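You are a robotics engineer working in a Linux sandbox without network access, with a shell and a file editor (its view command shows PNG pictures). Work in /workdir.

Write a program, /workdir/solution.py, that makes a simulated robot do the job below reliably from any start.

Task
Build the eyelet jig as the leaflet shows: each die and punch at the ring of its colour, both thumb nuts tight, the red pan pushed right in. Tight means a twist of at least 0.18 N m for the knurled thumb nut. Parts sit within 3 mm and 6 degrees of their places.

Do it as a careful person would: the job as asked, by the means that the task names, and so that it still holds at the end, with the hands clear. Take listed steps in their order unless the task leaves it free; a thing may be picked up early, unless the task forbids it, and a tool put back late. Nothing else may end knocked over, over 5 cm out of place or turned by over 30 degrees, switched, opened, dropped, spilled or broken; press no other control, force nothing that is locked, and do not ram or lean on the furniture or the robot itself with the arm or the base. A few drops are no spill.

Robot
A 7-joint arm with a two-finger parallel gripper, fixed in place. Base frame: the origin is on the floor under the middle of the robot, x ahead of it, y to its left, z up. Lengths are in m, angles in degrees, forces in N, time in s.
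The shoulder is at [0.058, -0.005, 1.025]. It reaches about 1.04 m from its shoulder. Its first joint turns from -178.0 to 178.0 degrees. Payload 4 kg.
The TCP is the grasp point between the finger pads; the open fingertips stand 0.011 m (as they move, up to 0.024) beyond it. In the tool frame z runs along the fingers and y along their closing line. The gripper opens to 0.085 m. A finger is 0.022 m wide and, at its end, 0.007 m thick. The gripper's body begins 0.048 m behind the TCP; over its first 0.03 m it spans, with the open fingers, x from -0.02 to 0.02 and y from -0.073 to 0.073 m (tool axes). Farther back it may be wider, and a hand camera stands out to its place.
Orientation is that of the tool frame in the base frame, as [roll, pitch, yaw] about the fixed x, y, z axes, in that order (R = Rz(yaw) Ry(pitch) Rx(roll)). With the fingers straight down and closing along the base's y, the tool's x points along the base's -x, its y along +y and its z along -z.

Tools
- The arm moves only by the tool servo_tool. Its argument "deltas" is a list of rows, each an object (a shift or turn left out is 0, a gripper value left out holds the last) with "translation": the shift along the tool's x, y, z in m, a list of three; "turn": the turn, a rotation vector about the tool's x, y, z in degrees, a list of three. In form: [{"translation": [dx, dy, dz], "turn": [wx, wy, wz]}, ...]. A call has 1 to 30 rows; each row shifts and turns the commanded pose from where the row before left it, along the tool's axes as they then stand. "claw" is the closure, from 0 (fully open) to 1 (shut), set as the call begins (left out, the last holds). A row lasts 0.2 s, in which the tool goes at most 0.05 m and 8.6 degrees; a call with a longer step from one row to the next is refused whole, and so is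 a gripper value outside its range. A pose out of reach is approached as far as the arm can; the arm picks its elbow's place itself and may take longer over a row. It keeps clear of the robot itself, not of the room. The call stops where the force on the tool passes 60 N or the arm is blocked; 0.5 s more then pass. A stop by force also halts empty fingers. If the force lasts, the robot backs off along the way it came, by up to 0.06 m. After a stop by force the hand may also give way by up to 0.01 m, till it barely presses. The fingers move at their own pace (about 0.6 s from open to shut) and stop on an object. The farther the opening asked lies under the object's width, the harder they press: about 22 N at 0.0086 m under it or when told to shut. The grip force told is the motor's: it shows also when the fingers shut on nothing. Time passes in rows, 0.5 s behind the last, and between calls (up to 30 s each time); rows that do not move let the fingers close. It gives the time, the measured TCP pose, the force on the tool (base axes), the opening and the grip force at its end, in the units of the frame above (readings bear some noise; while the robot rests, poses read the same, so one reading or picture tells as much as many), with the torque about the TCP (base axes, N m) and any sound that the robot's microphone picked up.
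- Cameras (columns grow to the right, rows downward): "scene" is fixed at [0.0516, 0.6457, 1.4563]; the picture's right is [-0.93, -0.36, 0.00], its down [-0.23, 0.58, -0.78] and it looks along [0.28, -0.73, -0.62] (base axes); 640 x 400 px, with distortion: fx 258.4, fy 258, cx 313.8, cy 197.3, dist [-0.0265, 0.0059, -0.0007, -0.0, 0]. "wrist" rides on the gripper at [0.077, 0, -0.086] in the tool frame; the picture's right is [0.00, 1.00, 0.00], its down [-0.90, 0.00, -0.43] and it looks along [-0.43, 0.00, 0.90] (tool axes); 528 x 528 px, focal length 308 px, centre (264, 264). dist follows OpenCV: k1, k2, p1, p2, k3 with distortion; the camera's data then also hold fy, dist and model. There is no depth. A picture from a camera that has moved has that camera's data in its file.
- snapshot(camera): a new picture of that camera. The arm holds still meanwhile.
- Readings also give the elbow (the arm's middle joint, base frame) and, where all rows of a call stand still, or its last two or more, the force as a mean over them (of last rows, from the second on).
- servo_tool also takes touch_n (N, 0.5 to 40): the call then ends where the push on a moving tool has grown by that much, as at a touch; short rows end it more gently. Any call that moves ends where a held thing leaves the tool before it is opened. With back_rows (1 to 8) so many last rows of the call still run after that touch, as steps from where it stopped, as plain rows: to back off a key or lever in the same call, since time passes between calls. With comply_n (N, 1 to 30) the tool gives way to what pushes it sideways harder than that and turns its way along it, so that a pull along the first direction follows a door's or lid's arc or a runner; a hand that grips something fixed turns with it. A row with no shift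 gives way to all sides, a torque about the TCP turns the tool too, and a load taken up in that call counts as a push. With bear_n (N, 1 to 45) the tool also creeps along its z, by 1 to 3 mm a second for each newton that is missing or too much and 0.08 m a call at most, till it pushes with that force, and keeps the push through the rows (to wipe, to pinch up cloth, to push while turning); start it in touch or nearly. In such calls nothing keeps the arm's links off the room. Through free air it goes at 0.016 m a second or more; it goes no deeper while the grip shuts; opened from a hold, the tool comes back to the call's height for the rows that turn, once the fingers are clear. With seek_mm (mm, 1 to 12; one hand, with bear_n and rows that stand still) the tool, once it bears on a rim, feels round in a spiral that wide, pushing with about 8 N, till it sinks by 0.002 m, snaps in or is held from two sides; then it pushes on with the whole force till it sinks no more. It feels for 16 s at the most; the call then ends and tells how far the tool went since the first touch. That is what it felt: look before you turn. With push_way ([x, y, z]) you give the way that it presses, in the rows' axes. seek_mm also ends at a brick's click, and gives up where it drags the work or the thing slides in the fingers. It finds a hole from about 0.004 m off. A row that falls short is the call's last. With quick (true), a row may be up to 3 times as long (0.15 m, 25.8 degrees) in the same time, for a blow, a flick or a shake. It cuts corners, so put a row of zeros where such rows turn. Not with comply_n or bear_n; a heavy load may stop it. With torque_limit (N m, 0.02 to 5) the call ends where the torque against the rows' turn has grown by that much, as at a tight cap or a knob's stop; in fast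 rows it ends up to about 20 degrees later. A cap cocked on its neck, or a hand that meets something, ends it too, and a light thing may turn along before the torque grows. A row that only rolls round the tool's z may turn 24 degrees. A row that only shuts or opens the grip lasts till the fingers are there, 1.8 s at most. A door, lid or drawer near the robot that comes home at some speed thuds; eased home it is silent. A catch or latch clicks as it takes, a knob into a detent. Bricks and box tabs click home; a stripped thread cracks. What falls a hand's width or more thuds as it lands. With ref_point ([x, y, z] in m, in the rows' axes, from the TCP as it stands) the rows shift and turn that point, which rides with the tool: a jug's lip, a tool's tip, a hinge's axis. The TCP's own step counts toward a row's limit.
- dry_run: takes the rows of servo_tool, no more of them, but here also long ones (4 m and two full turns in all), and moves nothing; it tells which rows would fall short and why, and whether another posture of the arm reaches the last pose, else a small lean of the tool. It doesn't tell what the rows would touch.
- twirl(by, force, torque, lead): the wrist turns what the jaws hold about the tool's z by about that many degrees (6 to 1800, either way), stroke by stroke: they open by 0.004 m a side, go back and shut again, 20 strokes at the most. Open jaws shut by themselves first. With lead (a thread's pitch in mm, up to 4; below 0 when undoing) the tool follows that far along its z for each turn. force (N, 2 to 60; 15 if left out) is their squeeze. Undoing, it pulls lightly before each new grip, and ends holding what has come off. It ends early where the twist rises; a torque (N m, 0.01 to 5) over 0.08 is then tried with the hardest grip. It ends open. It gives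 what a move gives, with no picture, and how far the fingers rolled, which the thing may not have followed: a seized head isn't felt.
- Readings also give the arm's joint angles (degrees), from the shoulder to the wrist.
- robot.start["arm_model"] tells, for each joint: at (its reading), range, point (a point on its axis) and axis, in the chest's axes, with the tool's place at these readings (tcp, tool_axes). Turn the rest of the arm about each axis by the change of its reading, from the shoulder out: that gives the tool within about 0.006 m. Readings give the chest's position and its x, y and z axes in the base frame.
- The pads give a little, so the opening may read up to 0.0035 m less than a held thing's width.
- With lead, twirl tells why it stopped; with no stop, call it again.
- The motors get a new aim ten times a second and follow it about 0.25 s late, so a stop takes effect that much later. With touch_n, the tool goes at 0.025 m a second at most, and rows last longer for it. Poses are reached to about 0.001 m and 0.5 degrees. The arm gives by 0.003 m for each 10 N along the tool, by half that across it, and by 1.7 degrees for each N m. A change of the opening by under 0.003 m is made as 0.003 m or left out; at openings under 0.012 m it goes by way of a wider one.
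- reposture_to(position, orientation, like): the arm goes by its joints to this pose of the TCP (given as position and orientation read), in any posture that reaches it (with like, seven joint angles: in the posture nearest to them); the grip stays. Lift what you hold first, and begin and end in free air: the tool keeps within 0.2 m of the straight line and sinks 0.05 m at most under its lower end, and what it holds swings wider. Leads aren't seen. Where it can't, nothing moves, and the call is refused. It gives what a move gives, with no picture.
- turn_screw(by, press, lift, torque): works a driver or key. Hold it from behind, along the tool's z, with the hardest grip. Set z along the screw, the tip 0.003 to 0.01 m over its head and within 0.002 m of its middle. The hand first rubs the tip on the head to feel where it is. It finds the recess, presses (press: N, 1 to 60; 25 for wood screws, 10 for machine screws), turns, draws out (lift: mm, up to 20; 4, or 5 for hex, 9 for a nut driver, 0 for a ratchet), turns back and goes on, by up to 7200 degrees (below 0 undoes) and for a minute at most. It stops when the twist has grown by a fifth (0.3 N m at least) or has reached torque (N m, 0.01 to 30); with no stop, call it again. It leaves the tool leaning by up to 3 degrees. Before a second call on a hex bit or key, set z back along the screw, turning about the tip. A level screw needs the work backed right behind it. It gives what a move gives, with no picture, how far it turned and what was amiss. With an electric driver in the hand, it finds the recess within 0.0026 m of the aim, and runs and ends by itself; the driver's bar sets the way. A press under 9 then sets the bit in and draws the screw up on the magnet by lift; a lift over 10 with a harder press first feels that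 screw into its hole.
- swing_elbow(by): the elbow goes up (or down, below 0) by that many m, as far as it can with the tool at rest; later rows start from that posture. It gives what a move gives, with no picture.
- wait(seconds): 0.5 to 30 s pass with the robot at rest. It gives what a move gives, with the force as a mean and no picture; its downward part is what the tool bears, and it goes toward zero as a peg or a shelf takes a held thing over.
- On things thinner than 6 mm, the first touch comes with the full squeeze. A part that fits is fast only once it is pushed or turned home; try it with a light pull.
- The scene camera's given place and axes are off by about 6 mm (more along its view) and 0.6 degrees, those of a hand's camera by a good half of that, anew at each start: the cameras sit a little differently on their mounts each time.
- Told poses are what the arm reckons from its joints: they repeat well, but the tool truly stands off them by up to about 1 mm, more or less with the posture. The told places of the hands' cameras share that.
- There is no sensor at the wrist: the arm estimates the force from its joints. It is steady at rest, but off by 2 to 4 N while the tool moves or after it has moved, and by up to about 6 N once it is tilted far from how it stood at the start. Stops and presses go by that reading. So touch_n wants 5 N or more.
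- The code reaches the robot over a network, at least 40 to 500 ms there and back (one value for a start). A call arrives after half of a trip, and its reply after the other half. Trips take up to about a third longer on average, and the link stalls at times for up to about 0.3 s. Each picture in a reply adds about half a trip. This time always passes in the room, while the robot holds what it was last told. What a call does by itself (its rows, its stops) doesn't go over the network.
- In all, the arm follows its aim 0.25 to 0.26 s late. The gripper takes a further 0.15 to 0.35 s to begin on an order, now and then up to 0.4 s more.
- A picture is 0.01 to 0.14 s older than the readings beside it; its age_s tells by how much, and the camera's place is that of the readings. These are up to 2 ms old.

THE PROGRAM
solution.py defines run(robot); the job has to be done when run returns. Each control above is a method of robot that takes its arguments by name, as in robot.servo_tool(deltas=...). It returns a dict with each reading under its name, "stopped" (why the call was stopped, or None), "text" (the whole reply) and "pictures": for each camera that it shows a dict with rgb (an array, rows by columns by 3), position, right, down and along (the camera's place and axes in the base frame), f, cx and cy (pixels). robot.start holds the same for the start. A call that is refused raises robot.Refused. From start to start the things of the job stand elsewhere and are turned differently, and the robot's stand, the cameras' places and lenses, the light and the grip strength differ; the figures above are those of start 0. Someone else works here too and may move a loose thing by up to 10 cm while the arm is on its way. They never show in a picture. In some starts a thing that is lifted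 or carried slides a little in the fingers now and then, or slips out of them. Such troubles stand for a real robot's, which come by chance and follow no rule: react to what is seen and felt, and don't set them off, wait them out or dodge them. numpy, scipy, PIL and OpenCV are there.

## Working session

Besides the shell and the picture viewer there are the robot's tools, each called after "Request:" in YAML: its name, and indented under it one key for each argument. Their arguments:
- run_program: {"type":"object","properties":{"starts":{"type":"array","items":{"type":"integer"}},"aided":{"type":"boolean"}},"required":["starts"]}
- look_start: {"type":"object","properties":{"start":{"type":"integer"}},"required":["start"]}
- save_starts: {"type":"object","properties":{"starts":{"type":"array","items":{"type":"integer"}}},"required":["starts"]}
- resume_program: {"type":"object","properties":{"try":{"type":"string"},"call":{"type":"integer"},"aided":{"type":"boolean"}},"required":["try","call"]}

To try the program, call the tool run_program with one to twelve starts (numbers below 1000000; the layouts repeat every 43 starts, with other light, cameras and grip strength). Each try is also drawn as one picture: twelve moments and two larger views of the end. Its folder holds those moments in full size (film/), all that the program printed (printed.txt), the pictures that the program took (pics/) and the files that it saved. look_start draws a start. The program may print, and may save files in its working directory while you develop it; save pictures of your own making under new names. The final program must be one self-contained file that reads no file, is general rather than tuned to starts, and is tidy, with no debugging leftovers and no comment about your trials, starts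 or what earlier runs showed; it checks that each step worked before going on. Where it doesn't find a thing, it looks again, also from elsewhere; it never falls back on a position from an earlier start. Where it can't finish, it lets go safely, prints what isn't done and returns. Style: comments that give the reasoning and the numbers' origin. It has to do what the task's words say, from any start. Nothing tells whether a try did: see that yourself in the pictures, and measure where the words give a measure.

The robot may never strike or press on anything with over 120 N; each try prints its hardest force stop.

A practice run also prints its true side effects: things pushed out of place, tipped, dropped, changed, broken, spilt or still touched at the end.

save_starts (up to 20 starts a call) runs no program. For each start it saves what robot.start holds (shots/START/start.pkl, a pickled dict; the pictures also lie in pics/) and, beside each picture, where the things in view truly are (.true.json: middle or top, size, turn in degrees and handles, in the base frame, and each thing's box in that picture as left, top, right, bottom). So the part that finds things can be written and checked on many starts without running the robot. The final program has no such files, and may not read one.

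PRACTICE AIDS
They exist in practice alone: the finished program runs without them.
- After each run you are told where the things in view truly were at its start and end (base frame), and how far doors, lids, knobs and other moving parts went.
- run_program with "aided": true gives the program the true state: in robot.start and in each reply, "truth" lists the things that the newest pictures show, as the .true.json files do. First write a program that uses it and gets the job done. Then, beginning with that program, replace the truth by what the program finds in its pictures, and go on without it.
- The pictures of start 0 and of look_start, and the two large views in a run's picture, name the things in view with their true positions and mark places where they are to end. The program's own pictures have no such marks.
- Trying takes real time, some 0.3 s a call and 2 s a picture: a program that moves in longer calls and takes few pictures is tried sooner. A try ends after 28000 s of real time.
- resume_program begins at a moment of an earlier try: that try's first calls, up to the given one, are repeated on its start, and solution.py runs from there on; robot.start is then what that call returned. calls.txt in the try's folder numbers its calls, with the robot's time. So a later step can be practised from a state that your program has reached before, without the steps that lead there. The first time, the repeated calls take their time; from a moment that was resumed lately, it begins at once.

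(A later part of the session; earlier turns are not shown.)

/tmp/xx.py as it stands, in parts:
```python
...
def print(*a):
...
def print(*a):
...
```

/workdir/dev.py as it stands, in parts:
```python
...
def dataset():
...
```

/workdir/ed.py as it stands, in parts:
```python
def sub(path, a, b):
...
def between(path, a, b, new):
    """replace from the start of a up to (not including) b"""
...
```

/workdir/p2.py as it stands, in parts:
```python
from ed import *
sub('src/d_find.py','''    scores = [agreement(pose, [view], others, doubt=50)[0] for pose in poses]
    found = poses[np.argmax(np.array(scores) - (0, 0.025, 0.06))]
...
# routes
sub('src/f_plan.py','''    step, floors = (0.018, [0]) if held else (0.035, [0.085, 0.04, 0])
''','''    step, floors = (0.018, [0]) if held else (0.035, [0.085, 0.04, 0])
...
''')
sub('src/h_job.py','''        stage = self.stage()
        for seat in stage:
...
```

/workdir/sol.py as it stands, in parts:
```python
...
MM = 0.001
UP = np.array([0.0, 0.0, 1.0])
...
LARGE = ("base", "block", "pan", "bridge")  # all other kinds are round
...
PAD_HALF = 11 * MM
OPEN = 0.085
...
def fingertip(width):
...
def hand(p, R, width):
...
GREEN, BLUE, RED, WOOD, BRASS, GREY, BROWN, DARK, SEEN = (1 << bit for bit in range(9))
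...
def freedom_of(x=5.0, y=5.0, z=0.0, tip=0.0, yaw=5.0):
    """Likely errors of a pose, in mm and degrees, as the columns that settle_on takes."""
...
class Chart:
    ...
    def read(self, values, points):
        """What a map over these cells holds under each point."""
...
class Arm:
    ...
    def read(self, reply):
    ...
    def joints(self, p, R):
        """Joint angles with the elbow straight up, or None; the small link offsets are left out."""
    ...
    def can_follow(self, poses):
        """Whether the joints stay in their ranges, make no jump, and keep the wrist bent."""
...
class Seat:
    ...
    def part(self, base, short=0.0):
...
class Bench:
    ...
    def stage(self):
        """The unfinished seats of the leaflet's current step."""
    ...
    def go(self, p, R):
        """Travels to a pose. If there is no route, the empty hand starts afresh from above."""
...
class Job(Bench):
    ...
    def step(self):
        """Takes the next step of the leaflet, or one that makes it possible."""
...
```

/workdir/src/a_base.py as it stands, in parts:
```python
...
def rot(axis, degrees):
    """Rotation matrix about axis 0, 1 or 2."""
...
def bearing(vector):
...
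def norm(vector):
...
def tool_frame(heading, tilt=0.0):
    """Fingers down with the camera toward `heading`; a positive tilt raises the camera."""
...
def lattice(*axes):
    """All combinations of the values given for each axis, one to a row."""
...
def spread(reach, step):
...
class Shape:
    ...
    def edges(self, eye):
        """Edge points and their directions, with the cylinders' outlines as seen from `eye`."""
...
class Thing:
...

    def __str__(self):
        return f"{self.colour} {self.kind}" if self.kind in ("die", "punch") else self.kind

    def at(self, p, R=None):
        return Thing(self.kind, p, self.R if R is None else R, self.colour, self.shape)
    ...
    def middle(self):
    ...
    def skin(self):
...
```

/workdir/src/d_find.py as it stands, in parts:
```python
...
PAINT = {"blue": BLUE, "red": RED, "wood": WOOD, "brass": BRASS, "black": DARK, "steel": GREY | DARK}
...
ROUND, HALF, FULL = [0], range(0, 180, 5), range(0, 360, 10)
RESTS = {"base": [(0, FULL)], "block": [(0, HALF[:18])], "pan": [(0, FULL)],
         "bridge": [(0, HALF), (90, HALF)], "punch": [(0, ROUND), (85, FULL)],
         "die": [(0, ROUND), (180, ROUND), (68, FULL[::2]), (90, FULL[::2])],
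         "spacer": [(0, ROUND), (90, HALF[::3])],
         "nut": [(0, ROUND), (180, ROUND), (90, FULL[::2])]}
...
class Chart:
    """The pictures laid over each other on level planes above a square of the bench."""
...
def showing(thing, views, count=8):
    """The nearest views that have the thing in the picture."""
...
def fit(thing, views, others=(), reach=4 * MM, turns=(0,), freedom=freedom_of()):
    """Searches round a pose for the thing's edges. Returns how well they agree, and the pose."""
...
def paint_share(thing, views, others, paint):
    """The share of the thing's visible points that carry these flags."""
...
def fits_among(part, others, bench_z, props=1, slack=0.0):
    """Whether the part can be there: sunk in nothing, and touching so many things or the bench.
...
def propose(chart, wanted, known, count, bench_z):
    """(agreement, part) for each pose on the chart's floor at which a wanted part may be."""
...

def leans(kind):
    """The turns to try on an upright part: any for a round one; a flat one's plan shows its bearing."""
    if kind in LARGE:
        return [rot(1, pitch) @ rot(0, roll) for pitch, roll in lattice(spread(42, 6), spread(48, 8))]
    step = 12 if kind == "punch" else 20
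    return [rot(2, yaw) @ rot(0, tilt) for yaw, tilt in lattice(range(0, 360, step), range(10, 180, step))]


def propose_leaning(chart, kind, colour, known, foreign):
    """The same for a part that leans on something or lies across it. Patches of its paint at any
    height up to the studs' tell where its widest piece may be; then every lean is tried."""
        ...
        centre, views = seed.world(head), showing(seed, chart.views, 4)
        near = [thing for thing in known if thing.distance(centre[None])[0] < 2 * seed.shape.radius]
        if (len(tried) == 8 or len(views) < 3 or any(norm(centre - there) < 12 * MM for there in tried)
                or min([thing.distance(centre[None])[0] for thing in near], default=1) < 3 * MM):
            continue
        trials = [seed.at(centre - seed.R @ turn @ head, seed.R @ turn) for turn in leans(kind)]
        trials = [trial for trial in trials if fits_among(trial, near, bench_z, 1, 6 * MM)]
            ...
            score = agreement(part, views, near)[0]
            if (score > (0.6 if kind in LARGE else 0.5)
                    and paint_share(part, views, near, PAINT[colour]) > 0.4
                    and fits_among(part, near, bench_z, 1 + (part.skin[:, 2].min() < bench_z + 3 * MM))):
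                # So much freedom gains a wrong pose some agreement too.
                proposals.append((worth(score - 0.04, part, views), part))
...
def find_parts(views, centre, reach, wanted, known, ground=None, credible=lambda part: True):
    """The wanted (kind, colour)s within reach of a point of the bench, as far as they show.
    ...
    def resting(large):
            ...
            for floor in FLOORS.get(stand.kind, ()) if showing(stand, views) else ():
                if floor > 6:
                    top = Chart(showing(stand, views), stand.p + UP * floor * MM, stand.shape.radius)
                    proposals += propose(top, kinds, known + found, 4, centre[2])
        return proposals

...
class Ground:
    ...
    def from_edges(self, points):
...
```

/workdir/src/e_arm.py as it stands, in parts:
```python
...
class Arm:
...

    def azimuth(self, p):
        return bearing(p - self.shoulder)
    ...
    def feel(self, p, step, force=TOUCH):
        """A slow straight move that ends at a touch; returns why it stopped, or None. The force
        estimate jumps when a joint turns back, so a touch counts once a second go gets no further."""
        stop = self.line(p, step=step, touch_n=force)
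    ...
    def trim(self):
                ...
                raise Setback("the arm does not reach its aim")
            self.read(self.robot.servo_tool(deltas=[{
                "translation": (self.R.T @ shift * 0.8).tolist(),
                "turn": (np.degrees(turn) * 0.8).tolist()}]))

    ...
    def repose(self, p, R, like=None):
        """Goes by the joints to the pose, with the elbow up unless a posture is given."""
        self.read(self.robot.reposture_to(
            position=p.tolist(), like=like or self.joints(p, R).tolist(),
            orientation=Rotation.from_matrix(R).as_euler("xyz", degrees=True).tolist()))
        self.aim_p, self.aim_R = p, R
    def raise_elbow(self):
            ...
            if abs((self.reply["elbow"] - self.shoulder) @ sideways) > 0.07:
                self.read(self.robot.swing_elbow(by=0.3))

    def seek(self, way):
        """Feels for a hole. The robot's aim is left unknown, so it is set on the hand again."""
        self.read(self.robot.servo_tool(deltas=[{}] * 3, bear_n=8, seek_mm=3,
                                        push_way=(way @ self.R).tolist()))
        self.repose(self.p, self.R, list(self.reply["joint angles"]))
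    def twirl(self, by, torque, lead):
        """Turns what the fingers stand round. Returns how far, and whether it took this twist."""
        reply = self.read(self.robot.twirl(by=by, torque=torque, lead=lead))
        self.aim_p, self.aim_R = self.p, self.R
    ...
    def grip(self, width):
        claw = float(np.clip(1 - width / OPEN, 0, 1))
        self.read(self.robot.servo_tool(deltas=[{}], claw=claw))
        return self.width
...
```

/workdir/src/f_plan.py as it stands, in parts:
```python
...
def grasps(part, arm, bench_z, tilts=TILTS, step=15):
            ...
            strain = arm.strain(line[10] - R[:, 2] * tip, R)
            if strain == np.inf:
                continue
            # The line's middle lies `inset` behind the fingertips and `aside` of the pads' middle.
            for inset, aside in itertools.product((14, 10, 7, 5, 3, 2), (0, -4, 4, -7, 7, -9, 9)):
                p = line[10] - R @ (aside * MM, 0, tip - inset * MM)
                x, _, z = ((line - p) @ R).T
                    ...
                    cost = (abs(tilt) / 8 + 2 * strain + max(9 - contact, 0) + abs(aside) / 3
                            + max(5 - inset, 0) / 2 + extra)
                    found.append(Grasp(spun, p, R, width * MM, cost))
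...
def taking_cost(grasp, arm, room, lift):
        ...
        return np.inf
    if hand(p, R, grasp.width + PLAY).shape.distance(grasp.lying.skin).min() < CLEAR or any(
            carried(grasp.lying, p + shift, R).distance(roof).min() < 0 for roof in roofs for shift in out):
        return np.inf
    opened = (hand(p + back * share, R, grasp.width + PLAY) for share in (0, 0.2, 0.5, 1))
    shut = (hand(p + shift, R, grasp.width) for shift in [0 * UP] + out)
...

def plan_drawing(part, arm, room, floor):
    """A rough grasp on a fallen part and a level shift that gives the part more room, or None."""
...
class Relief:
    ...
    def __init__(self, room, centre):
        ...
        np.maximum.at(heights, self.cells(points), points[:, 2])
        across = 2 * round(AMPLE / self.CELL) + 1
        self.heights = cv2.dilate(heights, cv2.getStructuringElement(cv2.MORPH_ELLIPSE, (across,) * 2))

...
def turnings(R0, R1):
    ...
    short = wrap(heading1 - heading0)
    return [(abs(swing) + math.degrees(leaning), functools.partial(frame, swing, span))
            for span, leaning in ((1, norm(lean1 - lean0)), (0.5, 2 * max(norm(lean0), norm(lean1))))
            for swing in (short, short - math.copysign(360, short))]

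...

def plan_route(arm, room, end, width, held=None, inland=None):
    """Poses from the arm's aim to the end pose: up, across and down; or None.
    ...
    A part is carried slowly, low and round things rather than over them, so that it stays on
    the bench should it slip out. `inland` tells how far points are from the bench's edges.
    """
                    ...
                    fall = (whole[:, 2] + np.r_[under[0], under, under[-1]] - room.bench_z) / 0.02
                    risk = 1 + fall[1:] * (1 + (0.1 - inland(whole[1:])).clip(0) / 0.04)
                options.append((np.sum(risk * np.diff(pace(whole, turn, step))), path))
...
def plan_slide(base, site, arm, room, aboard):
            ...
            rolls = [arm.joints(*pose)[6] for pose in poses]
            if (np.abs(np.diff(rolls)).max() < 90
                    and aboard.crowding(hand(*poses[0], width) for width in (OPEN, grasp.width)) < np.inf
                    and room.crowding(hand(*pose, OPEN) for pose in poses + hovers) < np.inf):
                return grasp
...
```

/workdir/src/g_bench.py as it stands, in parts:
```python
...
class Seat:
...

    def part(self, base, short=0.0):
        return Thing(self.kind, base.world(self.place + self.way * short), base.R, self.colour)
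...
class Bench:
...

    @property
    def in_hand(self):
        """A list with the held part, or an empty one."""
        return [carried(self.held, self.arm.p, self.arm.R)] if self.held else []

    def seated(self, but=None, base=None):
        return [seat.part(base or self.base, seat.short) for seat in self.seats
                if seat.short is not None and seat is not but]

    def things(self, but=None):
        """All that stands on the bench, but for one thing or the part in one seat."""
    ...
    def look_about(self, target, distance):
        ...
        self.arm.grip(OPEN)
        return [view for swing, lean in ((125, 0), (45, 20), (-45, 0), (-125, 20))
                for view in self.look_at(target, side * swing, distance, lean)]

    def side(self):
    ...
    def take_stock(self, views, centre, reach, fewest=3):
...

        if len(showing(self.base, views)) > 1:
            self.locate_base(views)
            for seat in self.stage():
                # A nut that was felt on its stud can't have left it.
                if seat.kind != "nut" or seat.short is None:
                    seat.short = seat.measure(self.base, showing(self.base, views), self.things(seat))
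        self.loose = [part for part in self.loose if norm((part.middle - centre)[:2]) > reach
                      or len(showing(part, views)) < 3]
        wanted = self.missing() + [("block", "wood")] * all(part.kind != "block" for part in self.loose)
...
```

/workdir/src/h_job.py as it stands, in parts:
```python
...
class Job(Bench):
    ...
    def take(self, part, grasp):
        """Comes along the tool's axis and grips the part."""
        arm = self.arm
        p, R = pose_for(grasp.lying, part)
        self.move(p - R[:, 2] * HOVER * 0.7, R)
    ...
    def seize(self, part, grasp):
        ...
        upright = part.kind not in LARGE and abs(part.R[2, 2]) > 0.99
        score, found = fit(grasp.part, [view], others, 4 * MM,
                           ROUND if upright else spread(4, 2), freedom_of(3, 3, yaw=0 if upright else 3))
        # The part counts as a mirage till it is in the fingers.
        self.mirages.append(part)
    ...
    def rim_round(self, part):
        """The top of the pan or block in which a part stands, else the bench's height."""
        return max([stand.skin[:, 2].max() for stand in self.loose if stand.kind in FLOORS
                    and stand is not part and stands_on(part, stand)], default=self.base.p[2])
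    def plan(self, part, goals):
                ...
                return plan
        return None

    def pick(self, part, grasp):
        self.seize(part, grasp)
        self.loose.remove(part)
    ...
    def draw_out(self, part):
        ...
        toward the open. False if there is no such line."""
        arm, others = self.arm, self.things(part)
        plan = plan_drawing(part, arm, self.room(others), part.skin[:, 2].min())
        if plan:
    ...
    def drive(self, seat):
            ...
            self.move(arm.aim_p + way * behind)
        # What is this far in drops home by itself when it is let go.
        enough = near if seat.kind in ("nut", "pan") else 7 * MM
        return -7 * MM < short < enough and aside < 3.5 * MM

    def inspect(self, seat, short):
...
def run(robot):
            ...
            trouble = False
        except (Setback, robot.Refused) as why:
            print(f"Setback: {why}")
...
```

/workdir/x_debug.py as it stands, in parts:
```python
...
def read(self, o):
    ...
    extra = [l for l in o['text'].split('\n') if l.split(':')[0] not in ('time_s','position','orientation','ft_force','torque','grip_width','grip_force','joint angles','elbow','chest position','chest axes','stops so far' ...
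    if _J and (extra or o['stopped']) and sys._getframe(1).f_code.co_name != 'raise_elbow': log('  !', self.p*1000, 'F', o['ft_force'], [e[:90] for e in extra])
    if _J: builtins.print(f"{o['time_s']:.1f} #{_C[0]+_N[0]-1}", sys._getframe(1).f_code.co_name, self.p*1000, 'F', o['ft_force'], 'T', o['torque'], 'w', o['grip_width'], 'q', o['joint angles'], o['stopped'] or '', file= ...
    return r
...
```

```bash
cd /workdir; export OMP_NUM_THREADS=1; cat > /tmp/e.py <<'EOF'
from ed import *
sub('d_find.py','''                if floor > 6:
                    top = Chart(showing(stand, views), stand.p + UP * floor * MM, stand.shape.radius)
                    proposals += propose(top, kinds, known + found, 4, centre[2])
''','''                top = Chart(showing(stand, views), stand.p + UP * floor * MM, stand.shape.radius)
                proposals += propose(top, kinds, known + found, 4, centre[2])
''')
sub('f_plan.py','''            if strain == np.inf:
                continue
            # The line's''','''            if strain == np.inf:
                continue
            # The hand hides a pan that points away from the camera.
            blind = part.kind == "pan" and R[:, 0] @ part.R[:, 1] < 0
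            # The line's''')
sub('f_plan.py','''max(5 - inset, 0) / 2 + extra)''','''max(5 - inset, 0) / 2 + extra + 4 * blind)''')
sub('h_job.py','''        # What is this far in drops home by itself when it is let go.
        enough = near if seat.kind in ("nut", "pan") else 7 * MM
        return -7 * MM < short < enough and aside < 3.5 * MM
''','''        # What is this far in drops home by itself when it is let go. Only its slot lets the pan by.
        enough = {"nut": near, "pan": 4 * MM}.get(seat.kind, 7 * MM)
        return -7 * MM < short < enough and (aside < 3.5 * MM or seat.kind == "pan")
''')
EOF
python /tmp/e.py; ./build.sh; python t29.py 187/punch/brass | grep -v ^fit; cat t12.py | tail -25; (python t8.py 12 24 > /tmp/a.txt 2>&1 &); python t12.py 0 20 | grep -v "^  \(b\|s\|n\)" | cut -c1-150; cat /tmp/a.txt
```

```text
[([0.598, 0.4, 0.778], 0, -90.0)]
proposals [(0.38, array([599.09, 399.71, 772.46]), 0, True)]
proposals [(0.71, array([598.95, 399.71, 776.65]), 0, True)]
proposals [(0.44, array([599.02, 399.66, 784.65]), 0, True)]
[array([598.95, 399.71, 776.65])]
    def travel(route):
        if route: a.aim_p,a.aim_R=a.p,a.R=route[-1]
    j.travel=travel
    def pick(part,g):
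        j.go(g.p-g.R[:,2]*HOVER,g.R); room=j.room(j.things(part)); j.loose.remove(part); j.held=g.held; a.width=j.width=g.width
        a.aim_p=a.p=g.p+UP*LIFT; j.g=g
        log.append(f"  {str(part):12s}{part.tilt:4.0f} {desc(j,g,g.p,g.R)} c{g.cost:.1f} gap{room.gaps(hand(g.p,g.R,g.width+PLAY))[1:].min()*1000:.0f}")
    def carry(goal):
        p,R=j.g.pose_for(goal.part); j.go(p+goal.way[-1],R); j.held=None; a.aim_p=a.p=p+UP*.055; a.width=j.g.width+PLAY
        log[-1]+=f" -> {desc(j,j.g,p,R)} gap{j.room(j.things()).gaps(hand(p,R,a.width))[1:].min()*1000:.0f}"
    def put_down(goal): carry(goal); g=goal.part; m=at_rest(g.kind,g.colour,68); Rz=rot(2,g.yaw); j.loose.append(g if abs(g.tilt-105)>1 else m.at(np.r_[g.middle[:2],j.base.p[2]]+Rz@m.p,Rz@m.R)); log[-1]+=f" ASIDE tilt{goal.part.tilt:.0f} c{goal.cost:.1f}"
    def fit_in(part,g,goal,seat): pick(part,g); carry(goal); seat.short=0; seat.done=True
    def slide(site,g):
        j.go(g.p-g.R[:,2]*HOVER,g.R); log.append(f"  SLIDE {(site.p-j.base.p)[:2]*1000} {wrap(site.yaw-j.base.yaw):.0f} c{g.cost:.1f}"); j.base=site
        p,R=g.pose_for(site); a.aim_p=a.p=p+UP*.055; a.aim_R=a.R=R
    j.pick,j.put_down,j.fit_in,j.slide=pick,put_down,fit_in,slide
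if __name__=='__main__':
  for D in dataset()[int(sys.argv[1]):int(sys.argv[2])]:
    j=fake(D); log=[]; patch(j,log); t0=time.time()
    try:
        for k in range(25):
            if not j.stage(): break
            t=time.time(); j.step(); log[-1]+=f" {time.time()-t:.0f}s"
    except Setback as e: log.append(f'  SETBACK {e}')
    print(D,int(D.split('start')[1])%43,len(j.loose),round(time.time()-t0)); print('\n'.join(l for l in log if len(sys.argv)>3 or 'ASIDE' in l or 'SL' in l or 'SETB' in l),flush=True)
runs/011_start43 0 1 38
  pan            0 h71 t0 r0.62 s0.0 c0.0 gap26 -> h57 t0 r0.52 s0.0 gap201 ASIDE tilt0 c3.9 7s
  SLIDE [-100.08  -19.62] -30 c0.0 5s
runs/012_start45 2 9 5
  SETBACK there is no clear way
runs/012_start47 4 1 14
  SLIDE [-20. -20.] 10 c0.0 2sTraceback (most recent call last):
  File "/workdir/t12.py", line 39, in <module>
    t=time.time(); j.step(); log[-1]+=f" {time.time()-t:.0f}s"
                   ~~~~~~^^
  File "/workdir/sol.py", line 2302, in step
    return self.fit_in(part, *plan, seat)
           ~~~~~~~~~~~^^^^^^^^^^^^^^^^^^^
  File "/workdir/t12.py", line 28, in fit_in
    def fit_in(part,g,goal,seat): pick(part,g); carry(goal); seat.short=0; seat.done=True
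                                  ~~~~^^^^^^^^
  File "/workdir/t12.py", line 21, in pick
    j.go(g.p-g.R[:,2]*HOVER,g.R); room=j.room(j.things(part)); j.loose.remove(part); j.held=g.held; a.width=j.width=g.width
    ~~~~^^^^^^^^^^^^^^^^^^^^^^^^
  File "/workdir/sol.py", line 1703, in go
    self.rise(arm.azimuth(p))
    ~~~~~~~~~^^^^^^^^^^^^^^^^
  File "/workdir/sol.py", line 1694, in rise
    arm.line(np.r_[arm.aim_p[:2], max(arm.aim_p[2], height)])
    ~~~~~~~~^^^^^^^^^^^^^^^^^^^^^^^^^^^^^^^^^^^^^^^^^^^^^^^^^
  File "/workdir/sol.py", line 1007, in line
    return self.follow([(self.aim_p + shift * i / count, turned(turn * i / count) @ self.aim_R)
           ~~~~~~~~~~~^^^^^^^^^^^^^^^^^^^^^^^^^^^^^^^^^^^^^^^^^^^^^^^^^^^^^^^^^^^^^^^^^^^^^^^^^
                        for i in range(1, count + 1)], **options)
                        ^^^^^^^^^^^^^^^^^^^^^^^^^^^^^^^^^^^^^^^^^
  File "/workdir/sol.py", line 995, in follow
    reply = self.read(self.robot.servo_tool(deltas=rows, **options))
                      ^^^^^^^^^^^^^^^^^^^^^
AttributeError: 'FR' object has no attribute 'servo_tool'
```

```bash
cd /workdir; export OMP_NUM_THREADS=1; python - <<'EOF'
s=open('t12.py').read()
s=s.replace("        if route: a.aim_p,a.aim_R=a.p,a.R=route[-1]\n","        if route: a.aim_p,a.aim_R=a.p,a.R=route[-1]\n")
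s=s.replace("    j.travel=travel\n","    j.travel=travel\n    cf=a.can_follow\n    def can_follow(poses):\n        q=a.joints(a.aim_p,a.aim_R); a.reply=dict(a.reply,**({'joint angles':q} if q is not None else {})); return cf(poses)\n    a.can_follow=can_follow\n",1)
open('t12.py','w').write(s)
EOF
(python t12.py 12 24 > /tmp/b.txt 2>&1 &) ; python t12.py 0 12 | cut -c1-150; sleep 100; cat /tmp/b.txt /tmp/a.txt | cut -c1-170
```

```text
runs/011_start43 0 1 58
  bridge         0 h134 t0 r0.52 s0.0 c0.0 gap104 -> h94 t0 r0.48 s0.0 gap52 ASIDE tilt0 c4.1 9s
  pan            0 h71 t0 r0.62 s0.0 c0.0 gap26 -> h57 t0 r0.52 s0.0 gap201 ASIDE tilt0 c3.9 12s
  spacer         0 h-110 t0 r0.62 s0.0 c0.0 gap14 -> h-105 t0 r0.61 s0.0 gap180 ASIDE tilt0 c0.7 11s
  SLIDE [-100.08  -19.62] -30 c0.0 8s
runs/012_start45 2 1 9

runs/012_start47 4 1 12
  SLIDE [-20. -20.] 10 c0.0 2s
runs/012_start48 5 1 17
  black die    180 h77 t50 r0.60 s0.0 c14.2 gap6 -> h88 t-25 r0.48 s0.0 gap26 ASIDE tilt105 c1.3 3s
runs/012_start55 12 1 12
  brass die     70 h-1 t20 r0.62 s0.3 c8.4 gap5 -> h-141 t-50 r0.57 s0.0 gap15 ASIDE tilt0 c0.5 2s
runs/012_start56 13 1 19
  spacer         0 h-119 t0 r0.48 s0.0 c0.0 gap12 -> h-121 t0 r0.44 s0.0 gap13 ASIDE tilt0 c1.6 1s
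  brass die    180 h-125 t-38 r0.52 s0.0 c12.7 gap6 -> h-93 t37 r0.45 s0.0 gap43 ASIDE tilt105 c0.6 6s
runs/012_start64 21 1 15
  SLIDE [-60.22 -39.67] 40 c0.0 2s
runs/012_start67 24 1 18
  SLIDE [-29.99  -0.8 ] -50 c0.0 7s
runs/012_start68 25 1 11
  bridge         0 h105 t0 r0.55 s0.0 c0.0 gap21 -> h112 t0 r0.50 s0.0 gap67 ASIDE tilt0 c3.0 1s
runs/011_start69 26 2 14
  bridge         0 h119 t0 r0.59 s0.0 c0.0 gap32 -> h121 t0 r0.61 s0.0 gap4 ASIDE tilt0 c4.9 3s
  SLIDE [-69.9  -20.34] 0 c0.2 1s
  SETBACK there is no clear way
runs/012_start71 28 1 16
  spacer         0 h-98 t0 r0.52 s0.0 c0.0 gap9 -> h-100 t0 r0.55 s0.0 gap37 ASIDE tilt0 c0.8 1s
  brass die     91 h-139 t-38 r0.50 s0.0 c11.0 gap2 -> h-107 t53 r0.53 s0.0 gap35 ASIDE tilt0 c0.6 5s
runs/011_start79 36 1 12

runs/012_start81 38 1 20
  bridge         0 h77 t0 r0.46 s0.0 c0.0 gap25 -> h4 t0 r0.59 s0.0 gap14 ASIDE tilt0 c2.2 1s
  brass die      0 h-126 t0 r0.57 s0.0 c5.0 gap3 -> h-132 t0 r0.61 s0.0 gap28 ASIDE tilt0 c0.5 1s
runs/012_start83 40 1 24
  pan            0 h-68 t0 r0.51 s0.0 c3.0 gap27 -> h-76 t0 r0.56 s0.0 gap68 ASIDE tilt0 c1.5 2s
runs/012_start85 42 1 11

start81 11 back 0.0 leaf [ 0.42 -5.42  0.07 11.58] bri90 blo80 pan81 pun80 nut78 spa76 spa77 pun76 nut75 die69 die63 52
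start83 11 back -0.5 leaf [-3.23 -3.68  0.82  4.31] bri92 pan83 blo78 die85 pun80 pun77 die71 spa77 nut74 nut70 spa61 51
start85 11 back -0.2 leaf [-1.89 -5.51 -0.35  8.49] bri93 pan84 blo76 die84 pun81 pun81 spa79 nut75 nut74 die70 spa68 74
```

```bash
cd /workdir; export OMP_NUM_THREADS=1; cat > /tmp/t.py <<'EOF'
import sys; sys.path.insert(0,'/workdir')
from t12 import *
import sol
D=dataset()[9]; j=fake(D); log=[]; patch(j,log); a=j.arm
pr=sol.plan_route
def route(arm,room,end,width,held=None,inland=None):
    r=pr(arm,room,end,width,held,inland)
    if r is None:
        print('NO ROUTE',held,arm.aim_p,arm.joints(arm.aim_p,arm.aim_R),end[0],arm.joints(*end))
        cf=arm.can_follow; seen=[]
        def c(poses):
            q=[arm.joints(*p) for p in poses]
            seen.append('None at z %.3f'%[p[0][2] for p,x in zip(poses,q) if x is None][0] if any(x is None for x in q) else str((np.array(q).min(0)[3:],np.array(q).max(0)[3:],np.abs(np.diff(q,axis=0)).max())))
            return cf(poses)
        arm.can_follow=c; pr(arm,room,end,width,held,inland); print(len(seen),seen[::25])
    return r
sol.plan_route=route
try:
    for k in range(25):
        if not j.stage(): break
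        j.step()
except Setback as e: log.append(f'  SETBACK {e}')
print('\n'.join(log))
EOF
python /tmp/t.py
```

```text
NO ROUTE black punch [0.94 0.16 0.84] [ 22.68  82.66   0.    14.34  46.34  57.36 -69.6 ] [ 0.7  -0.02  0.9 ] [  18.74   65.11    0.     43.94   46.52   91.32 -116.45]
196 ['None at z 0.923', 'None at z 0.927', 'None at z 0.923', 'None at z 0.927', 'None at z 0.923', 'None at z 0.924', 'None at z 0.923', 'None at z 0.923']
  bridge         0 h119 t0 r0.59 s0.0 c0.0 gap32 -> h121 t0 r0.61 s0.0 gap4 ASIDE tilt0 c4.9
  SLIDE [-69.9  -20.34] 0 c0.2
  pan            0 h55 t0 r0.52 s0.0 c0.0 gap33 -> h1 t0 r0.59 s0.0 gap2
  black die      0 h-110 t0 r0.67 s0.0 c3.5 gap3 -> h-117 t0 r0.64 s0.0 gap3
  brass die      0 h77 t0 r0.65 s0.0 c4.9 gap5 -> h75 t0 r0.64 s0.0 gap3
  spacer         0 h-80 t0 r0.72 s0.2 c0.5 gap11 -> h-80 t0 r0.64 s0.0 gap5
  spacer         0 h-66 t0 r0.66 s0.0 c0.0 gap16 -> h-68 t0 r0.65 s0.0 gap5
  bridge         0 h-59 t0 r0.61 s0.0 c0.0 gap4 -> h-89 t0 r0.64 s0.0 gap34
  nut            0 h-71 t0 r0.66 s0.0 c0.0 gap68 -> h-80 t0 r0.64 s0.0 gap3
  nut            0 h-69 t0 r0.59 s0.0 c0.0 gap68 -> h-68 t0 r0.65 s0.0 gap3
  black punch    0 h-40 t50 r0.89 s0.9 c7.5 gap4
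  SETBACK there is no clear way
```

```bash
cd /workdir; awk 'length>100 {print FILENAME":"FNR": "length}' src/*.py | wc -l; awk 'length>100 {print FILENAME":"FNR":"$0}' src/*.py; which pyflakes ruff black flake8 2>/dev/null; python -c "import pyflakes" 
```

```text
46
src/a_base.py:94:        self.widest = max(self.pieces, key=lambda piece: np.ptp(piece[:, :2], axis=0).prod()).mean(0)
src/d_find.py:9:PAINT = {"blue": BLUE, "red": RED, "wood": WOOD, "brass": BRASS, "black": DARK, "steel": GREY | DARK}
src/d_find.py:24:    """The part tilted about its x, with its middle over the origin and its lowest point at z = 0."""
src/d_find.py:31:    """A filter that takes the mean over a resting part's plan, less the mean over a rim round it."""
src/d_find.py:150:    """How much of the usual agreement to expect: a short, bright part on its side mirrors the bench."""
src/d_find.py:163:    return min(other.distance(np.vstack([part.skin, axis])).min(), part.distance(other.middle[None])[0])
src/d_find.py:221:            turns = ROUND if upright else spread(6, 2) if large or kind == "punch" else range(0, 360, 12)
src/d_find.py:238:    """The turns to try on an upright part: any for a round one; a flat one's plan shows its bearing."""
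src/d_find.py:240:        return [rot(1, pitch) @ rot(0, roll) for pitch, roll in lattice(spread(42, 6), spread(48, 8))]
src/d_find.py:242:    return [rot(2, yaw) @ rot(0, tilt) for yaw, tilt in lattice(range(0, 360, step), range(10, 180, step))]
src/d_find.py:256:        if (len(tried) == 8 or len(views) < 3 or any(norm(centre - there) < 12 * MM for there in tried)
src/d_find.py:269:                    and fits_among(part, near, bench_z, 1 + (part.skin[:, 2].min() < bench_z + 3 * MM))):
src/d_find.py:301:                    and (score > 0.6 or credible(part)) and fits_among(part, known + found, centre[2])):
src/d_find.py:386:                near = np.linalg.norm(chart.cells - thing.middle, axis=2) < thing.shape.radius + 0.03
src/e_arm.py:73:        return 4 * sum(norm(p - there) < 0.09 and norm(R - turn) < 0.5 for there, turn in self.mishaps)
src/e_arm.py:100:        estimate jumps when a joint turns back, so a touch counts once a second go gets no further."""
src/e_arm.py:127:        low, high = np.minimum(self.limits[:, 0], angles[0] - 3), np.maximum(self.limits[:, 1], angles[0] + 3)
src/e_arm.py:129:        return (((angles > low) & (angles < high)).all() and np.abs(np.diff(angles, axis=0)).max() < 40
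src/f_plan.py:161:            carried(grasp.lying, p + shift, R).distance(roof).min() < 0 for roof in roofs for shift in out):
src/f_plan.py:208:    ways = [way for way in ways if freedom(way / 3) > min(now, CLEAR) - MM and freedom(way) > now + 8 * MM]
src/f_plan.py:215:        p = p + UP * (max(floor + 2.5 * MM + abs(R[2, 0]) * PAD_HALF, part.middle[2] - 6 * MM) - part.middle[2])
src/f_plan.py:222:                    hand(grasp.p + way * share, grasp.R, grasp.width + PLAY) for share in (0.5, 1)) < np.inf:
src/f_plan.py:238:        self.heights = cv2.dilate(heights, cv2.getStructuringElement(cv2.MORPH_ELLIPSE, (across,) * 2))
src/f_plan.py:264:            for span, leaning in ((1, norm(lean1 - lean0)), (0.5, 2 * max(norm(lean0), norm(lean1))))
src/f_plan.py:344:    """For each of the chart's cells, how far it is from the nearest of the points, seen from above."""
src/f_plan.py:367:    facing = 4 * np.abs(outward @ np.array([model.R[:, 2] for model in models]).T) * (part.kind not in LARGE)
src/f_plan.py:410:                    and aboard.crowding(hand(*poses[0], width) for width in (OPEN, grasp.width)) < np.inf
src/f_plan.py:418:    near = points[np.linalg.norm((points - part.middle)[:, :2], axis=1) < part.shape.radius + 6 * MM]
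src/f_plan.py:469:        total = cost + 1.5 * sum(chart.read(near, needed).min(initial=9) < 6 * MM for near in clutter)
src/g_bench.py:102:        return Room(things, self.walls + [self.ground] * bool(self.ground), self.base.p[2], self.daring)
src/g_bench.py:127:        route = plan_route(arm, room, (p, R), arm.width, self.held, self.ground and self.ground.from_edges)
src/g_bench.py:165:        for azimuth in np.array([12, 42, 72, 102, 57, 27, -3, -33, -63]) + 11 * (len(arm.mishaps) % 3):
src/g_bench.py:175:        """Fits the base and the camera's mount together. The mount's likely error is the robot's."""
src/g_bench.py:268:                    seat.short = seat.measure(self.base, showing(self.base, views), self.things(seat))
src/g_bench.py:271:        wanted = self.missing() + [("block", "wood")] * all(part.kind != "block" for part in self.loose)
src/g_bench.py:272:        self.loose += find_parts(views, centre, reach + 0.09, wanted, self.things() + self.walls[1:],
src/g_bench.py:297:            score, base = fit(self.base, [view], others, 2 * MM, ROUND, freedom_of(1.5, 1.5, yaw=0.5))
src/h_job.py:65:                           ROUND if upright else spread(4, 2), freedom_of(3, 3, yaw=0 if upright else 3))
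src/h_job.py:193:        return resting_goals(part, tilts, drop, self.ground, np.vstack([*taken, *keep_free]), self.arm)
src/h_job.py:205:        ways += [(min((tilt for tilt, _ in RESTS[part.kind]), key=lambda tilt: abs(tilt - part.tilt)), 0)]
src/h_job.py:249:                or arm.line(2 * arm.aim_p - np.r_[arm.p[:2], arm.aim_p[2]]) or arm.line(poses[-1][0]))
src/h_job.py:283:        grasp = not blockers and plan_slide(self.base, site, self.arm, self.room(self.loose), aboard)
src/h_job.py:310:            arm.line(arm.aim_p - way * (self.offset(seat)[0] + 5 * MM), step=2.5 * MM, touch_n=TOUCH)
src/h_job.py:424:        """Sees whether the hand still holds its part, and draws it up or back, whichever is freer."""
src/h_job.py:444:        goals = (goal for tilts, drop in (([0], 0), ([0], 3), ([90, -90], 1), ([180], 1), ([0, 90, -90], 6))
src/h_job.py:500:    print("Not done:", ", ".join(f"{seat.colour} {seat.kind}" for seat in job.seats if not seat.done))Traceback (most recent call last):
  File "<string>", line 1, in <module>
    import pyflakes
ModuleNotFoundError: No module named 'pyflakes'
```

```bash
cd /workdir; cat > /tmp/e.py <<'EOF'
from ed import *
s=open('/workdir/src/a_base.py').read()
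open('/workdir/src/a_base.py','w').write('''"""Builds the eyelet jig in the leaflet's order: pan, dies, spacers, bridge, nuts, punches.

Seeing: every part is a small model of cylinders and boxes. Its colour suggests where it may be,
and its edges, fitted to several wrist pictures, give its pose. The base's known shape also
calibrates the camera's mount, and a touch on the base gives the bench's height.

Doing: each round of `run` takes one step, planned afresh from what is known of the bench. That is
the leaflet's next step, or one that makes it possible, such as standing a part up or sliding the
base within reach. Each grip and each fit is checked by feel and by a picture. A step that fails
raises a Setback; what is held is then set down, and the bench is looked at again.

Lengths are in m and angles in degrees, unless a comment says mm.
"""

'''+s)
sub('a_base.py','''        self.widest = max(self.pieces, key=lambda piece: np.ptp(piece[:, :2], axis=0).prod()).mean(0)
''','''        plans = [np.ptp(piece[:, :2], axis=0).prod() for piece in self.pieces]
        self.widest = self.pieces[np.argmax(plans)].mean(0)
''')
sub('d_find.py','''PAINT = {"blue": BLUE, "red": RED, "wood": WOOD, "brass": BRASS, "black": DARK, "steel": GREY | DARK}''','''PAINT = {"blue": BLUE, "red": RED, "wood": WOOD, "brass": BRASS, "black": DARK,
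         "steel": GREY | DARK}''')
sub('d_find.py','The part tilted about its x, with its middle over the origin and its lowest point at z = 0.','The part tilted about its x, its middle over the origin and its lowest point at z = 0.')
sub('d_find.py',"A filter that takes the mean over a resting part's plan, less the mean over a rim round it.","A filter for the mean over a resting part's plan, less the mean over a rim round it.")
sub('d_find.py','How much of the usual agreement to expect: a short, bright part on its side mirrors the bench.','How much of the usual agreement to expect. A bright stub on its side mirrors the bench.')
sub('d_find.py','''    return min(other.distance(np.vstack([part.skin, axis])).min(), part.distance(other.middle[None])[0])''','''    return min(other.distance(np.vstack([part.skin, axis])).min(),
               part.distance(other.middle[None])[0])''')
sub('d_find.py','''            turns = ROUND if upright else spread(6, 2) if large or kind == "punch" else range(0, 360, 12)
''','''            long = large or kind == "punch"
            turns = ROUND if upright else spread(6, 2) if long else range(0, 360, 12)
''')
between('d_find.py','def leans(kind)','def propose_leaning','''def leans(kind):
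    """The turns to try on an upright part. A flat part's plan already shows its bearing."""
    if kind in LARGE:
        return [rot(1, pitch) @ rot(0, roll) for pitch in spread(42, 6) for roll in spread(48, 8)]
    step = 12 if kind == "punch" else 20
    return [rot(2, yaw) @ rot(0, tilt)
            for yaw in range(0, 360, step) for tilt in range(10, 180, step)]


''')
sub('d_find.py','''        near = [thing for thing in known if thing.distance(centre[None])[0] < 2 * seed.shape.radius]
        if (len(tried) == 8 or len(views) < 3 or any(norm(centre - there) < 12 * MM for there in tried)
                or min([thing.distance(centre[None])[0] for thing in near], default=1) < 3 * MM):
            continue
''','''        gaps = [thing.distance(centre[None])[0] for thing in known]
        if (len(tried) == 8 or len(views) < 3 or min(gaps) < 3 * MM
                or any(norm(centre - there) < 12 * MM for there in tried)):
            continue
        near = [thing for thing, apart in zip(known, gaps) if apart < 2 * seed.shape.radius]
''')
sub('d_find.py','''            if (score > (0.6 if kind in LARGE else 0.5)
                    and paint_share(part, views, near, PAINT[colour]) > 0.4
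                    and fits_among(part, near, bench_z, 1 + (part.skin[:, 2].min() < bench_z + 3 * MM))):
''','''            # The bench alone props up no leaning part.
            props = 1 + (part.bottom < bench_z + 3 * MM)
            if (score > (0.6 if kind in LARGE else 0.5) and fits_among(part, near, bench_z, props)
                    and paint_share(part, views, near, PAINT[colour]) > 0.4):
''')
sub('d_find.py','''                    and (score > 0.6 or credible(part)) and fits_among(part, known + found, centre[2])):
''','''                    and (score > 0.6 or credible(part))
                    and fits_among(part, known + found, centre[2])):
''')
sub('d_find.py','''                near = np.linalg.norm(chart.cells - thing.middle, axis=2) < thing.shape.radius + 0.03
''','''                apart = np.linalg.norm(chart.cells - thing.middle, axis=2)
                near = apart < thing.shape.radius + 0.03
''')
sub('a_base.py','''    @property
    def yaw(self):''','''    @property
    def bottom(self):
        return self.skin[:, 2].min()

    @property
    def top(self):
        return self.skin[:, 2].max()

    @property
    def yaw(self):''')
import re,glob
for f in glob.glob('/workdir/src/[d-h]_*.py'):
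    s=open(f).read(); s=s.replace('.skin[:, 2].min()','.bottom').replace('.skin[:, 2].max()','.top'); open(f,'w').write(s)
# arm
sub('e_arm.py','''        return 4 * sum(norm(p - there) < 0.09 and norm(R - turn) < 0.5 for there, turn in self.mishaps)''','''        return 4 * sum(norm(p - there) < 0.09 and norm(R - turn) < 0.5
                       for there, turn in self.mishaps)''')
sub('e_arm.py','''        """A slow straight move that ends at a touch; returns why it stopped, or None. The force
        estimate jumps when a joint turns back, so a touch counts once a second go gets no further."""''','''        """A slow straight move that ends at a touch; returns why it stopped, or None. The force
        estimate jumps when a joint turns back, so a touch counts once a second go is no further."""''')
sub('e_arm.py','''        low, high = np.minimum(self.limits[:, 0], angles[0] - 3), np.maximum(self.limits[:, 1], angles[0] + 3)
        bends = angles[:, 5]
        return (((angles > low) & (angles < high)).all() and np.abs(np.diff(angles, axis=0)).max() < 40
''','''        inside = ((angles > np.minimum(self.limits[:, 0], angles[0] - 3))
                  & (angles < np.maximum(self.limits[:, 1], angles[0] + 3)))
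        bends = angles[:, 5]
        return (inside.all() and np.abs(np.diff(angles, axis=0)).max() < 40
''')
sub('e_arm.py','''    def azimuth(self, p):''','''    def call(self, control, **arguments):
        try:
            return self.read(control(**arguments))
        except self.robot.Refused as why:
            raise Setback(why) from why

    def azimuth(self, p):''')
sub('e_arm.py','reply = self.read(self.robot.servo_tool(deltas=rows, **options))','reply = self.call(self.robot.servo_tool, deltas=rows, **options)')
sub('e_arm.py','''            self.read(self.robot.servo_tool(deltas=[{
                "translation": (self.R.T @ shift * 0.8).tolist(),
                "turn": (np.degrees(turn) * 0.8).tolist()}]))''','''            self.call(self.robot.servo_tool, deltas=[{
                "translation": (self.R.T @ shift * 0.8).tolist(),
                "turn": (np.degrees(turn) * 0.8).tolist()}])''')
sub('e_arm.py','''        self.read(self.robot.reposture_to(
            position=p.tolist(), like=like or self.joints(p, R).tolist(),
            orientation=Rotation.from_matrix(R).as_euler("xyz", degrees=True).tolist()))''','''        self.call(self.robot.reposture_to, position=p.tolist(),
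                  orientation=Rotation.from_matrix(R).as_euler("xyz", degrees=True).tolist(),
                  like=like or self.joints(p, R).tolist())''')
sub('e_arm.py','self.read(self.robot.swing_elbow(by=0.3))','self.call(self.robot.swing_elbow, by=0.3)')
sub('e_arm.py','''        self.read(self.robot.servo_tool(deltas=[{}] * 3, bear_n=8, seek_mm=3,
                                        push_way=(way @ self.R).tolist()))''','''        self.call(self.robot.servo_tool, deltas=[{}] * 3, bear_n=8, seek_mm=3,
                  push_way=(way @ self.R).tolist())''')
sub('e_arm.py','self.read(self.robot.twirl(by=by, torque=torque, lead=lead))','self.call(self.robot.twirl, by=by, torque=torque, lead=lead)')
sub('e_arm.py','self.read(self.robot.servo_tool(deltas=[{}], claw=claw))','self.call(self.robot.servo_tool, deltas=[{}], claw=claw)')
# planning
between('f_plan.py','    if hand(p, R, grasp.width + PLAY).shape.distance(grasp.lying','    opened = (hand(p + back','''    part = grasp.part
    if (hand(p, R, grasp.width + PLAY).distance(part.skin).min() < CLEAR
            or any(part.distance(roof - shift).min() < 0 for roof in roofs for shift in out)):
        return np.inf
''')
between('f_plan.py','    ways = [way for way in ways if freedom(way / 3)','    return None\n\n\nclass Relief','''    ways = [way for way in ways
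            if freedom(way / 3) > min(now, CLEAR) - MM and freedom(way) > now + 8 * MM]
    ways.sort(key=freedom, reverse=True)
    for heading, tilt, aside in lattice(range(0, 360, 10), (0, 20, 40), (0, -5, 5, -9, 9)):
        R = tool_frame(heading, tilt)
        across = (part.skin - part.middle) @ R[:, 1]
        # The fingertips go below the part's middle, as far as the floor lets them.
        depth = min(part.middle[2] - part.bottom - 2.5 * MM - abs(R[2, 0]) * PAD_HALF, 6 * MM)
        p = (part.middle - UP * depth
             + R @ (aside * MM, (across.min() + across.max()) / 2, -fingertip(0)))
        options.append(Grasp(part, p, R, np.ptp(across), tilt / 8 + abs(aside) / 3))
    options = [(grasp.cost + taking_cost(grasp, arm, room, 0), grasp) for grasp in options
               if ways and grasp.width + PLAY < OPEN]
    for cost, grasp in sorted(options, key=lambda option: option[0]):
        for way in ways if cost < np.inf else ():
            hands = (hand(grasp.p + way * share, grasp.R, grasp.width + PLAY) for share in (0.5, 1))
            if arm.strain(grasp.p + way + UP * HOVER, grasp.R) + room.crowding(hands) < np.inf:
                return grasp, way
''')
sub('f_plan.py','def plan_drawing(part, arm, room, floor):','def plan_drawing(part, arm, room):')
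sub('h_job.py','''        arm, others = self.arm, self.things(part)
        plan = plan_drawing(part, arm, self.room(others), part.bottom)''','''        arm = self.arm
        plan = plan_drawing(part, arm, self.room(self.things(part)))''')
sub('f_plan.py','''        across = 2 * round(AMPLE / self.CELL) + 1
        self.heights = cv2.dilate(heights, cv2.getStructuringElement(cv2.MORPH_ELLIPSE, (across,) * 2))''','''        disc = cv2.getStructuringElement(cv2.MORPH_ELLIPSE, (2 * round(AMPLE / self.CELL) + 1,) * 2)
        self.heights = cv2.dilate(heights, disc)''')
sub('f_plan.py','''    return [(abs(swing) + math.degrees(leaning), functools.partial(frame, swing, span))
            for span, leaning in ((1, norm(lean1 - lean0)), (0.5, 2 * max(norm(lean0), norm(lean1))))
''','''    straight, by_upright = norm(lean1 - lean0), 2 * max(norm(lean0), norm(lean1))
    return [(abs(swing) + math.degrees(leaning), functools.partial(frame, swing, span))
            for span, leaning in ((1, straight), (0.5, by_upright))
''')
sub('f_plan.py',"For each of the chart's cells, how far it is from the nearest of the points, seen from above.","How far each of the chart's cells is from the nearest of the points, seen from above.")
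sub('f_plan.py','''    facing = 4 * np.abs(outward @ np.array([model.R[:, 2] for model in models]).T) * (part.kind not in LARGE)
''','''    heads = np.array([model.R[:, 2] for model in models]) * (part.kind not in LARGE)
    facing = 4 * np.abs(outward @ heads.T)
''')
sub('f_plan.py','''            if (np.abs(np.diff(rolls)).max() < 90
                    and aboard.crowding(hand(*poses[0], width) for width in (OPEN, grasp.width)) < np.inf
''','''            closing = (hand(*poses[0], width) for width in (OPEN, grasp.width))
            if (np.abs(np.diff(rolls)).max() < 90 and aboard.crowding(closing) < np.inf
''')
sub('f_plan.py','''    near = points[np.linalg.norm((points - part.middle)[:, :2], axis=1) < part.shape.radius + 6 * MM]
''','''    apart = np.linalg.norm((points - part.middle)[:, :2], axis=1)
    near = points[apart < part.shape.radius + 6 * MM]
''')
sub('f_plan.py','''        total = cost + 1.5 * sum(chart.read(near, needed).min(initial=9) < 6 * MM for near in clutter)
''','''        blockers = sum(chart.read(near, needed).min(initial=np.inf) < 6 * MM for near in clutter)
        total = cost + 1.5 * blockers
''')
# bench
sub('g_bench.py','''        return Room(things, self.walls + [self.ground] * bool(self.ground), self.base.p[2], self.daring)
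''','''        fixtures = self.walls + [self.ground] if self.ground else self.walls
        return Room(things, fixtures, self.base.p[2], self.daring)
''')
sub('g_bench.py','''        route = plan_route(arm, room, (p, R), arm.width, self.held, self.ground and self.ground.from_edges)
''','''        route = plan_route(arm, room, (p, R), arm.width, self.held, self.ground)
''')
sub('f_plan.py','def plan_route(arm, room, end, width, held=None, inland=None):','def plan_route(arm, room, end, width, held=None, ground=None):')
sub('f_plan.py','''    the bench should it slip out. `inland` tells how far points are from the bench's edges.''','''    the bench should it slip out; a fall counts for more near the edges of the `ground`.''')
sub('f_plan.py','''                    risk = 1 + fall[1:] * (1 + (0.1 - inland(whole[1:])).clip(0) / 0.04)''','''                    risk = 1 + fall[1:] * (1 + (0.1 - ground.from_edges(whole[1:])).clip(0) / 0.04)''')
sub('x_drop.py','self.ground.from_edges','self.ground')
sub('g_bench.py','''        for azimuth in np.array([12, 42, 72, 102, 57, 27, -3, -33, -63]) + 11 * (len(arm.mishaps) % 3):
''','''        first = 12 + 11 * (len(arm.mishaps) % 3)
        for azimuth in first + np.r_[0:91:30, 45:-76:-30]:
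''')
sub('g_bench.py',"Fits the base and the camera's mount together. The mount's likely error is the robot's.","Fits the base and the camera's mount, whose likely error the robot's data give.")
sub('g_bench.py','''        if len(showing(self.base, views)) > 1:
            self.locate_base(views)
            for seat in self.stage():
                # A nut that was felt on its stud can't have left it.
                if seat.kind != "nut" or seat.short is None:
                    seat.short = seat.measure(self.base, showing(self.base, views), self.things(seat))
''','''        if len(showing(self.base, views)) > 1:
            self.locate_base(views)
            close = showing(self.base, views)
            for seat in self.stage():
                # A nut that was felt on its stud can't have left it.
                if seat.kind != "nut" or seat.short is None:
                    seat.short = seat.measure(self.base, close, self.things(seat))
''')
sub('g_bench.py','''        wanted = self.missing() + [("block", "wood")] * all(part.kind != "block" for part in self.loose)
        self.loose += find_parts(views, centre, reach + 0.09, wanted, self.things() + self.walls[1:],
                                 self.ground, credible)
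''','''        wanted, known = self.missing(), self.things() + self.walls[1:]
        if all(part.kind != "block" for part in self.loose):
            wanted.append(("block", "wood"))
        self.loose += find_parts(views, centre, reach + 0.09, wanted, known, self.ground, credible)
''')
sub('g_bench.py','''            score, base = fit(self.base, [view], others, 2 * MM, ROUND, freedom_of(1.5, 1.5, yaw=0.5))
''','''            score, base = fit(self.base, [view], others, 2 * MM, ROUND,
                              freedom_of(1.5, 1.5, yaw=0.5))
''')
sub('g_bench.py','''        return [view for swing, lean in ((125, 0), (45, 20), (-45, 0), (-125, 20))
                for view in self.look_at(target, side * swing, distance, lean)]
''','''        views = [view for swing, lean in ((125, 0), (45, 20), (-45, 0), (-125, 20))
                 for view in self.look_at(target, side * swing, distance, lean)]
        if not views:
            self.rise(self.arm.azimuth(target))
            raise Setback("the hand finds no way to look at the work")
        return views
''')
# job
sub('h_job.py','''        score, found = fit(grasp.part, [view], others, 4 * MM,
                           ROUND if upright else spread(4, 2), freedom_of(3, 3, yaw=0 if upright else 3))
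''','''        turns, yaw = (ROUND, 0) if upright else (spread(4, 2), 3)
        score, found = fit(grasp.part, [view], others, 4 * MM, turns, freedom_of(3, 3, yaw=yaw))
''')
sub('h_job.py','''        return resting_goals(part, tilts, drop, self.ground, np.vstack([*taken, *keep_free]), self.arm)
''','''        taken = np.vstack([*taken, *keep_free])
        return resting_goals(part, tilts, drop, self.ground, taken, self.arm)
''')
sub('h_job.py','''        ways += [(min((tilt for tilt, _ in RESTS[part.kind]), key=lambda tilt: abs(tilt - part.tilt)), 0)]
        for tilt, drop in dict.fromkeys(ways):''','''        as_it_is = min((tilt for tilt, _ in RESTS[part.kind]), key=lambda tilt: abs(tilt - part.tilt))
        for tilt, drop in dict.fromkeys(ways + [(as_it_is, 0)]):''')
sub('h_job.py','''                or arm.line(2 * arm.aim_p - np.r_[arm.p[:2], arm.aim_p[2]]) or arm.line(poses[-1][0]))''','''                or arm.line(2 * arm.aim_p - np.r_[arm.p[:2], arm.aim_p[2]])
                or arm.line(poses[-1][0]))''')
sub('h_job.py','''        grasp = not blockers and plan_slide(self.base, site, self.arm, self.room(self.loose), aboard)
''','''        room = self.room(self.loose)
        grasp = None if blockers else plan_slide(self.base, site, self.arm, room, aboard)
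''')
sub('h_job.py','''            arm.line(arm.aim_p - way * (self.offset(seat)[0] + 5 * MM), step=2.5 * MM, touch_n=TOUCH)
''','''            beyond = arm.aim_p - way * (self.offset(seat)[0] + 5 * MM)
            arm.line(beyond, step=2.5 * MM, touch_n=TOUCH)
''')
sub('h_job.py','Sees whether the hand still holds its part, and draws it up or back, whichever is freer.','Sees whether the hand still holds its part, and draws it up or back as room allows.')
sub('h_job.py','''        goals = (goal for tilts, drop in (([0], 0), ([0], 3), ([90, -90], 1), ([180], 1), ([0, 90, -90], 6))
                 for goal in self.spots_for(part, tilts, drop=drop * MM)
''','''        ways = ([0], 0), ([0], 3), ([90, -90], 1), ([180], 1), ([0, 90, -90], 6)
        goals = (goal for tilts, drop in ways for goal in self.spots_for(part, tilts, drop=drop * MM)
''')
sub('h_job.py','''    print("Not done:", ", ".join(f"{seat.colour} {seat.kind}" for seat in job.seats if not seat.done))''','''    print("Not done:", ", ".join(str(seat) for seat in job.seats if not seat.done))''')
sub('g_bench.py','''    def part(self, base, short=0.0):''','''    def __str__(self):
        return f"{self.colour} {self.kind}"

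    def part(self, base, short=0.0):''')
s=open('/workdir/src/h_job.py').read().replace('except (Setback, robot.Refused) as why','except Setback as why'); open('/workdir/src/h_job.py','w').write(s)
s=open('/workdir/x_debug.py').read().replace('sys._getframe(1).f_code.co_name != \'raise_elbow\'','sys._getframe(2).f_code.co_name != \'raise_elbow\'').replace('#{_C[0]+_N[0]-1}", sys._getframe(1)','#{_C[0]+_N[0]-1}", sys._getframe(2)'); open('/workdir/x_debug.py','w').write(s)
EOF
python /tmp/e.py; ./build.sh; python -c "import solution"; awk 'length>100 {print FILENAME":"FNR":"$0}' src/*.py; grep -n "\.bottom\|\.top\b" src/*.py | wc -l; sed -n '/^def run/,$p' src/h_job.py
```

```text
src/h_job.py:206:        as_it_is = min((tilt for tilt, _ in RESTS[part.kind]), key=lambda tilt: abs(tilt - part.tilt))
src/h_job.py:449:        goals = (goal for tilts, drop in ways for goal in self.spots_for(part, tilts, drop=drop * MM)
10
def run(robot):
    job = Job(Arm(robot))
    trouble, setbacks, impasses = False, 0, 0
    # Ten seats take some twenty rounds with all the clearing and turning that may be needed.
    for _ in range(120):
        try:
            if job.ground is None:
                job.survey(job.calibrate())
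                job.spot = job.base.p
            elif trouble:
                job.recover()
            elif job.stage():
                todo = job.stage()
                job.step()
                if todo != job.stage():
                    setbacks = impasses = 0
            elif job.confirm():
                print("The jig is built.")
                return
            trouble = False
        except Setback as why:
            print(f"Setback: {why}")
            trouble, setbacks, impasses = True, setbacks + 1, impasses + isinstance(why, Impasse)
            job.arm.mishaps.append((job.arm.p, job.arm.R))
            if setbacks > 15 or impasses > 3:
                break
        job.daring = min(impasses, 2) * 2 * MM
    try:
        if job.held:
            job.back_off()
        if job.held:
            job.set_down()
    except Setback as why:
        print(f"Setback: {why}")
    job.arm.line(job.arm.aim_p + UP * 0.08)
    print("Not done:", ", ".join(str(seat) for seat in job.seats if not seat.done))
```

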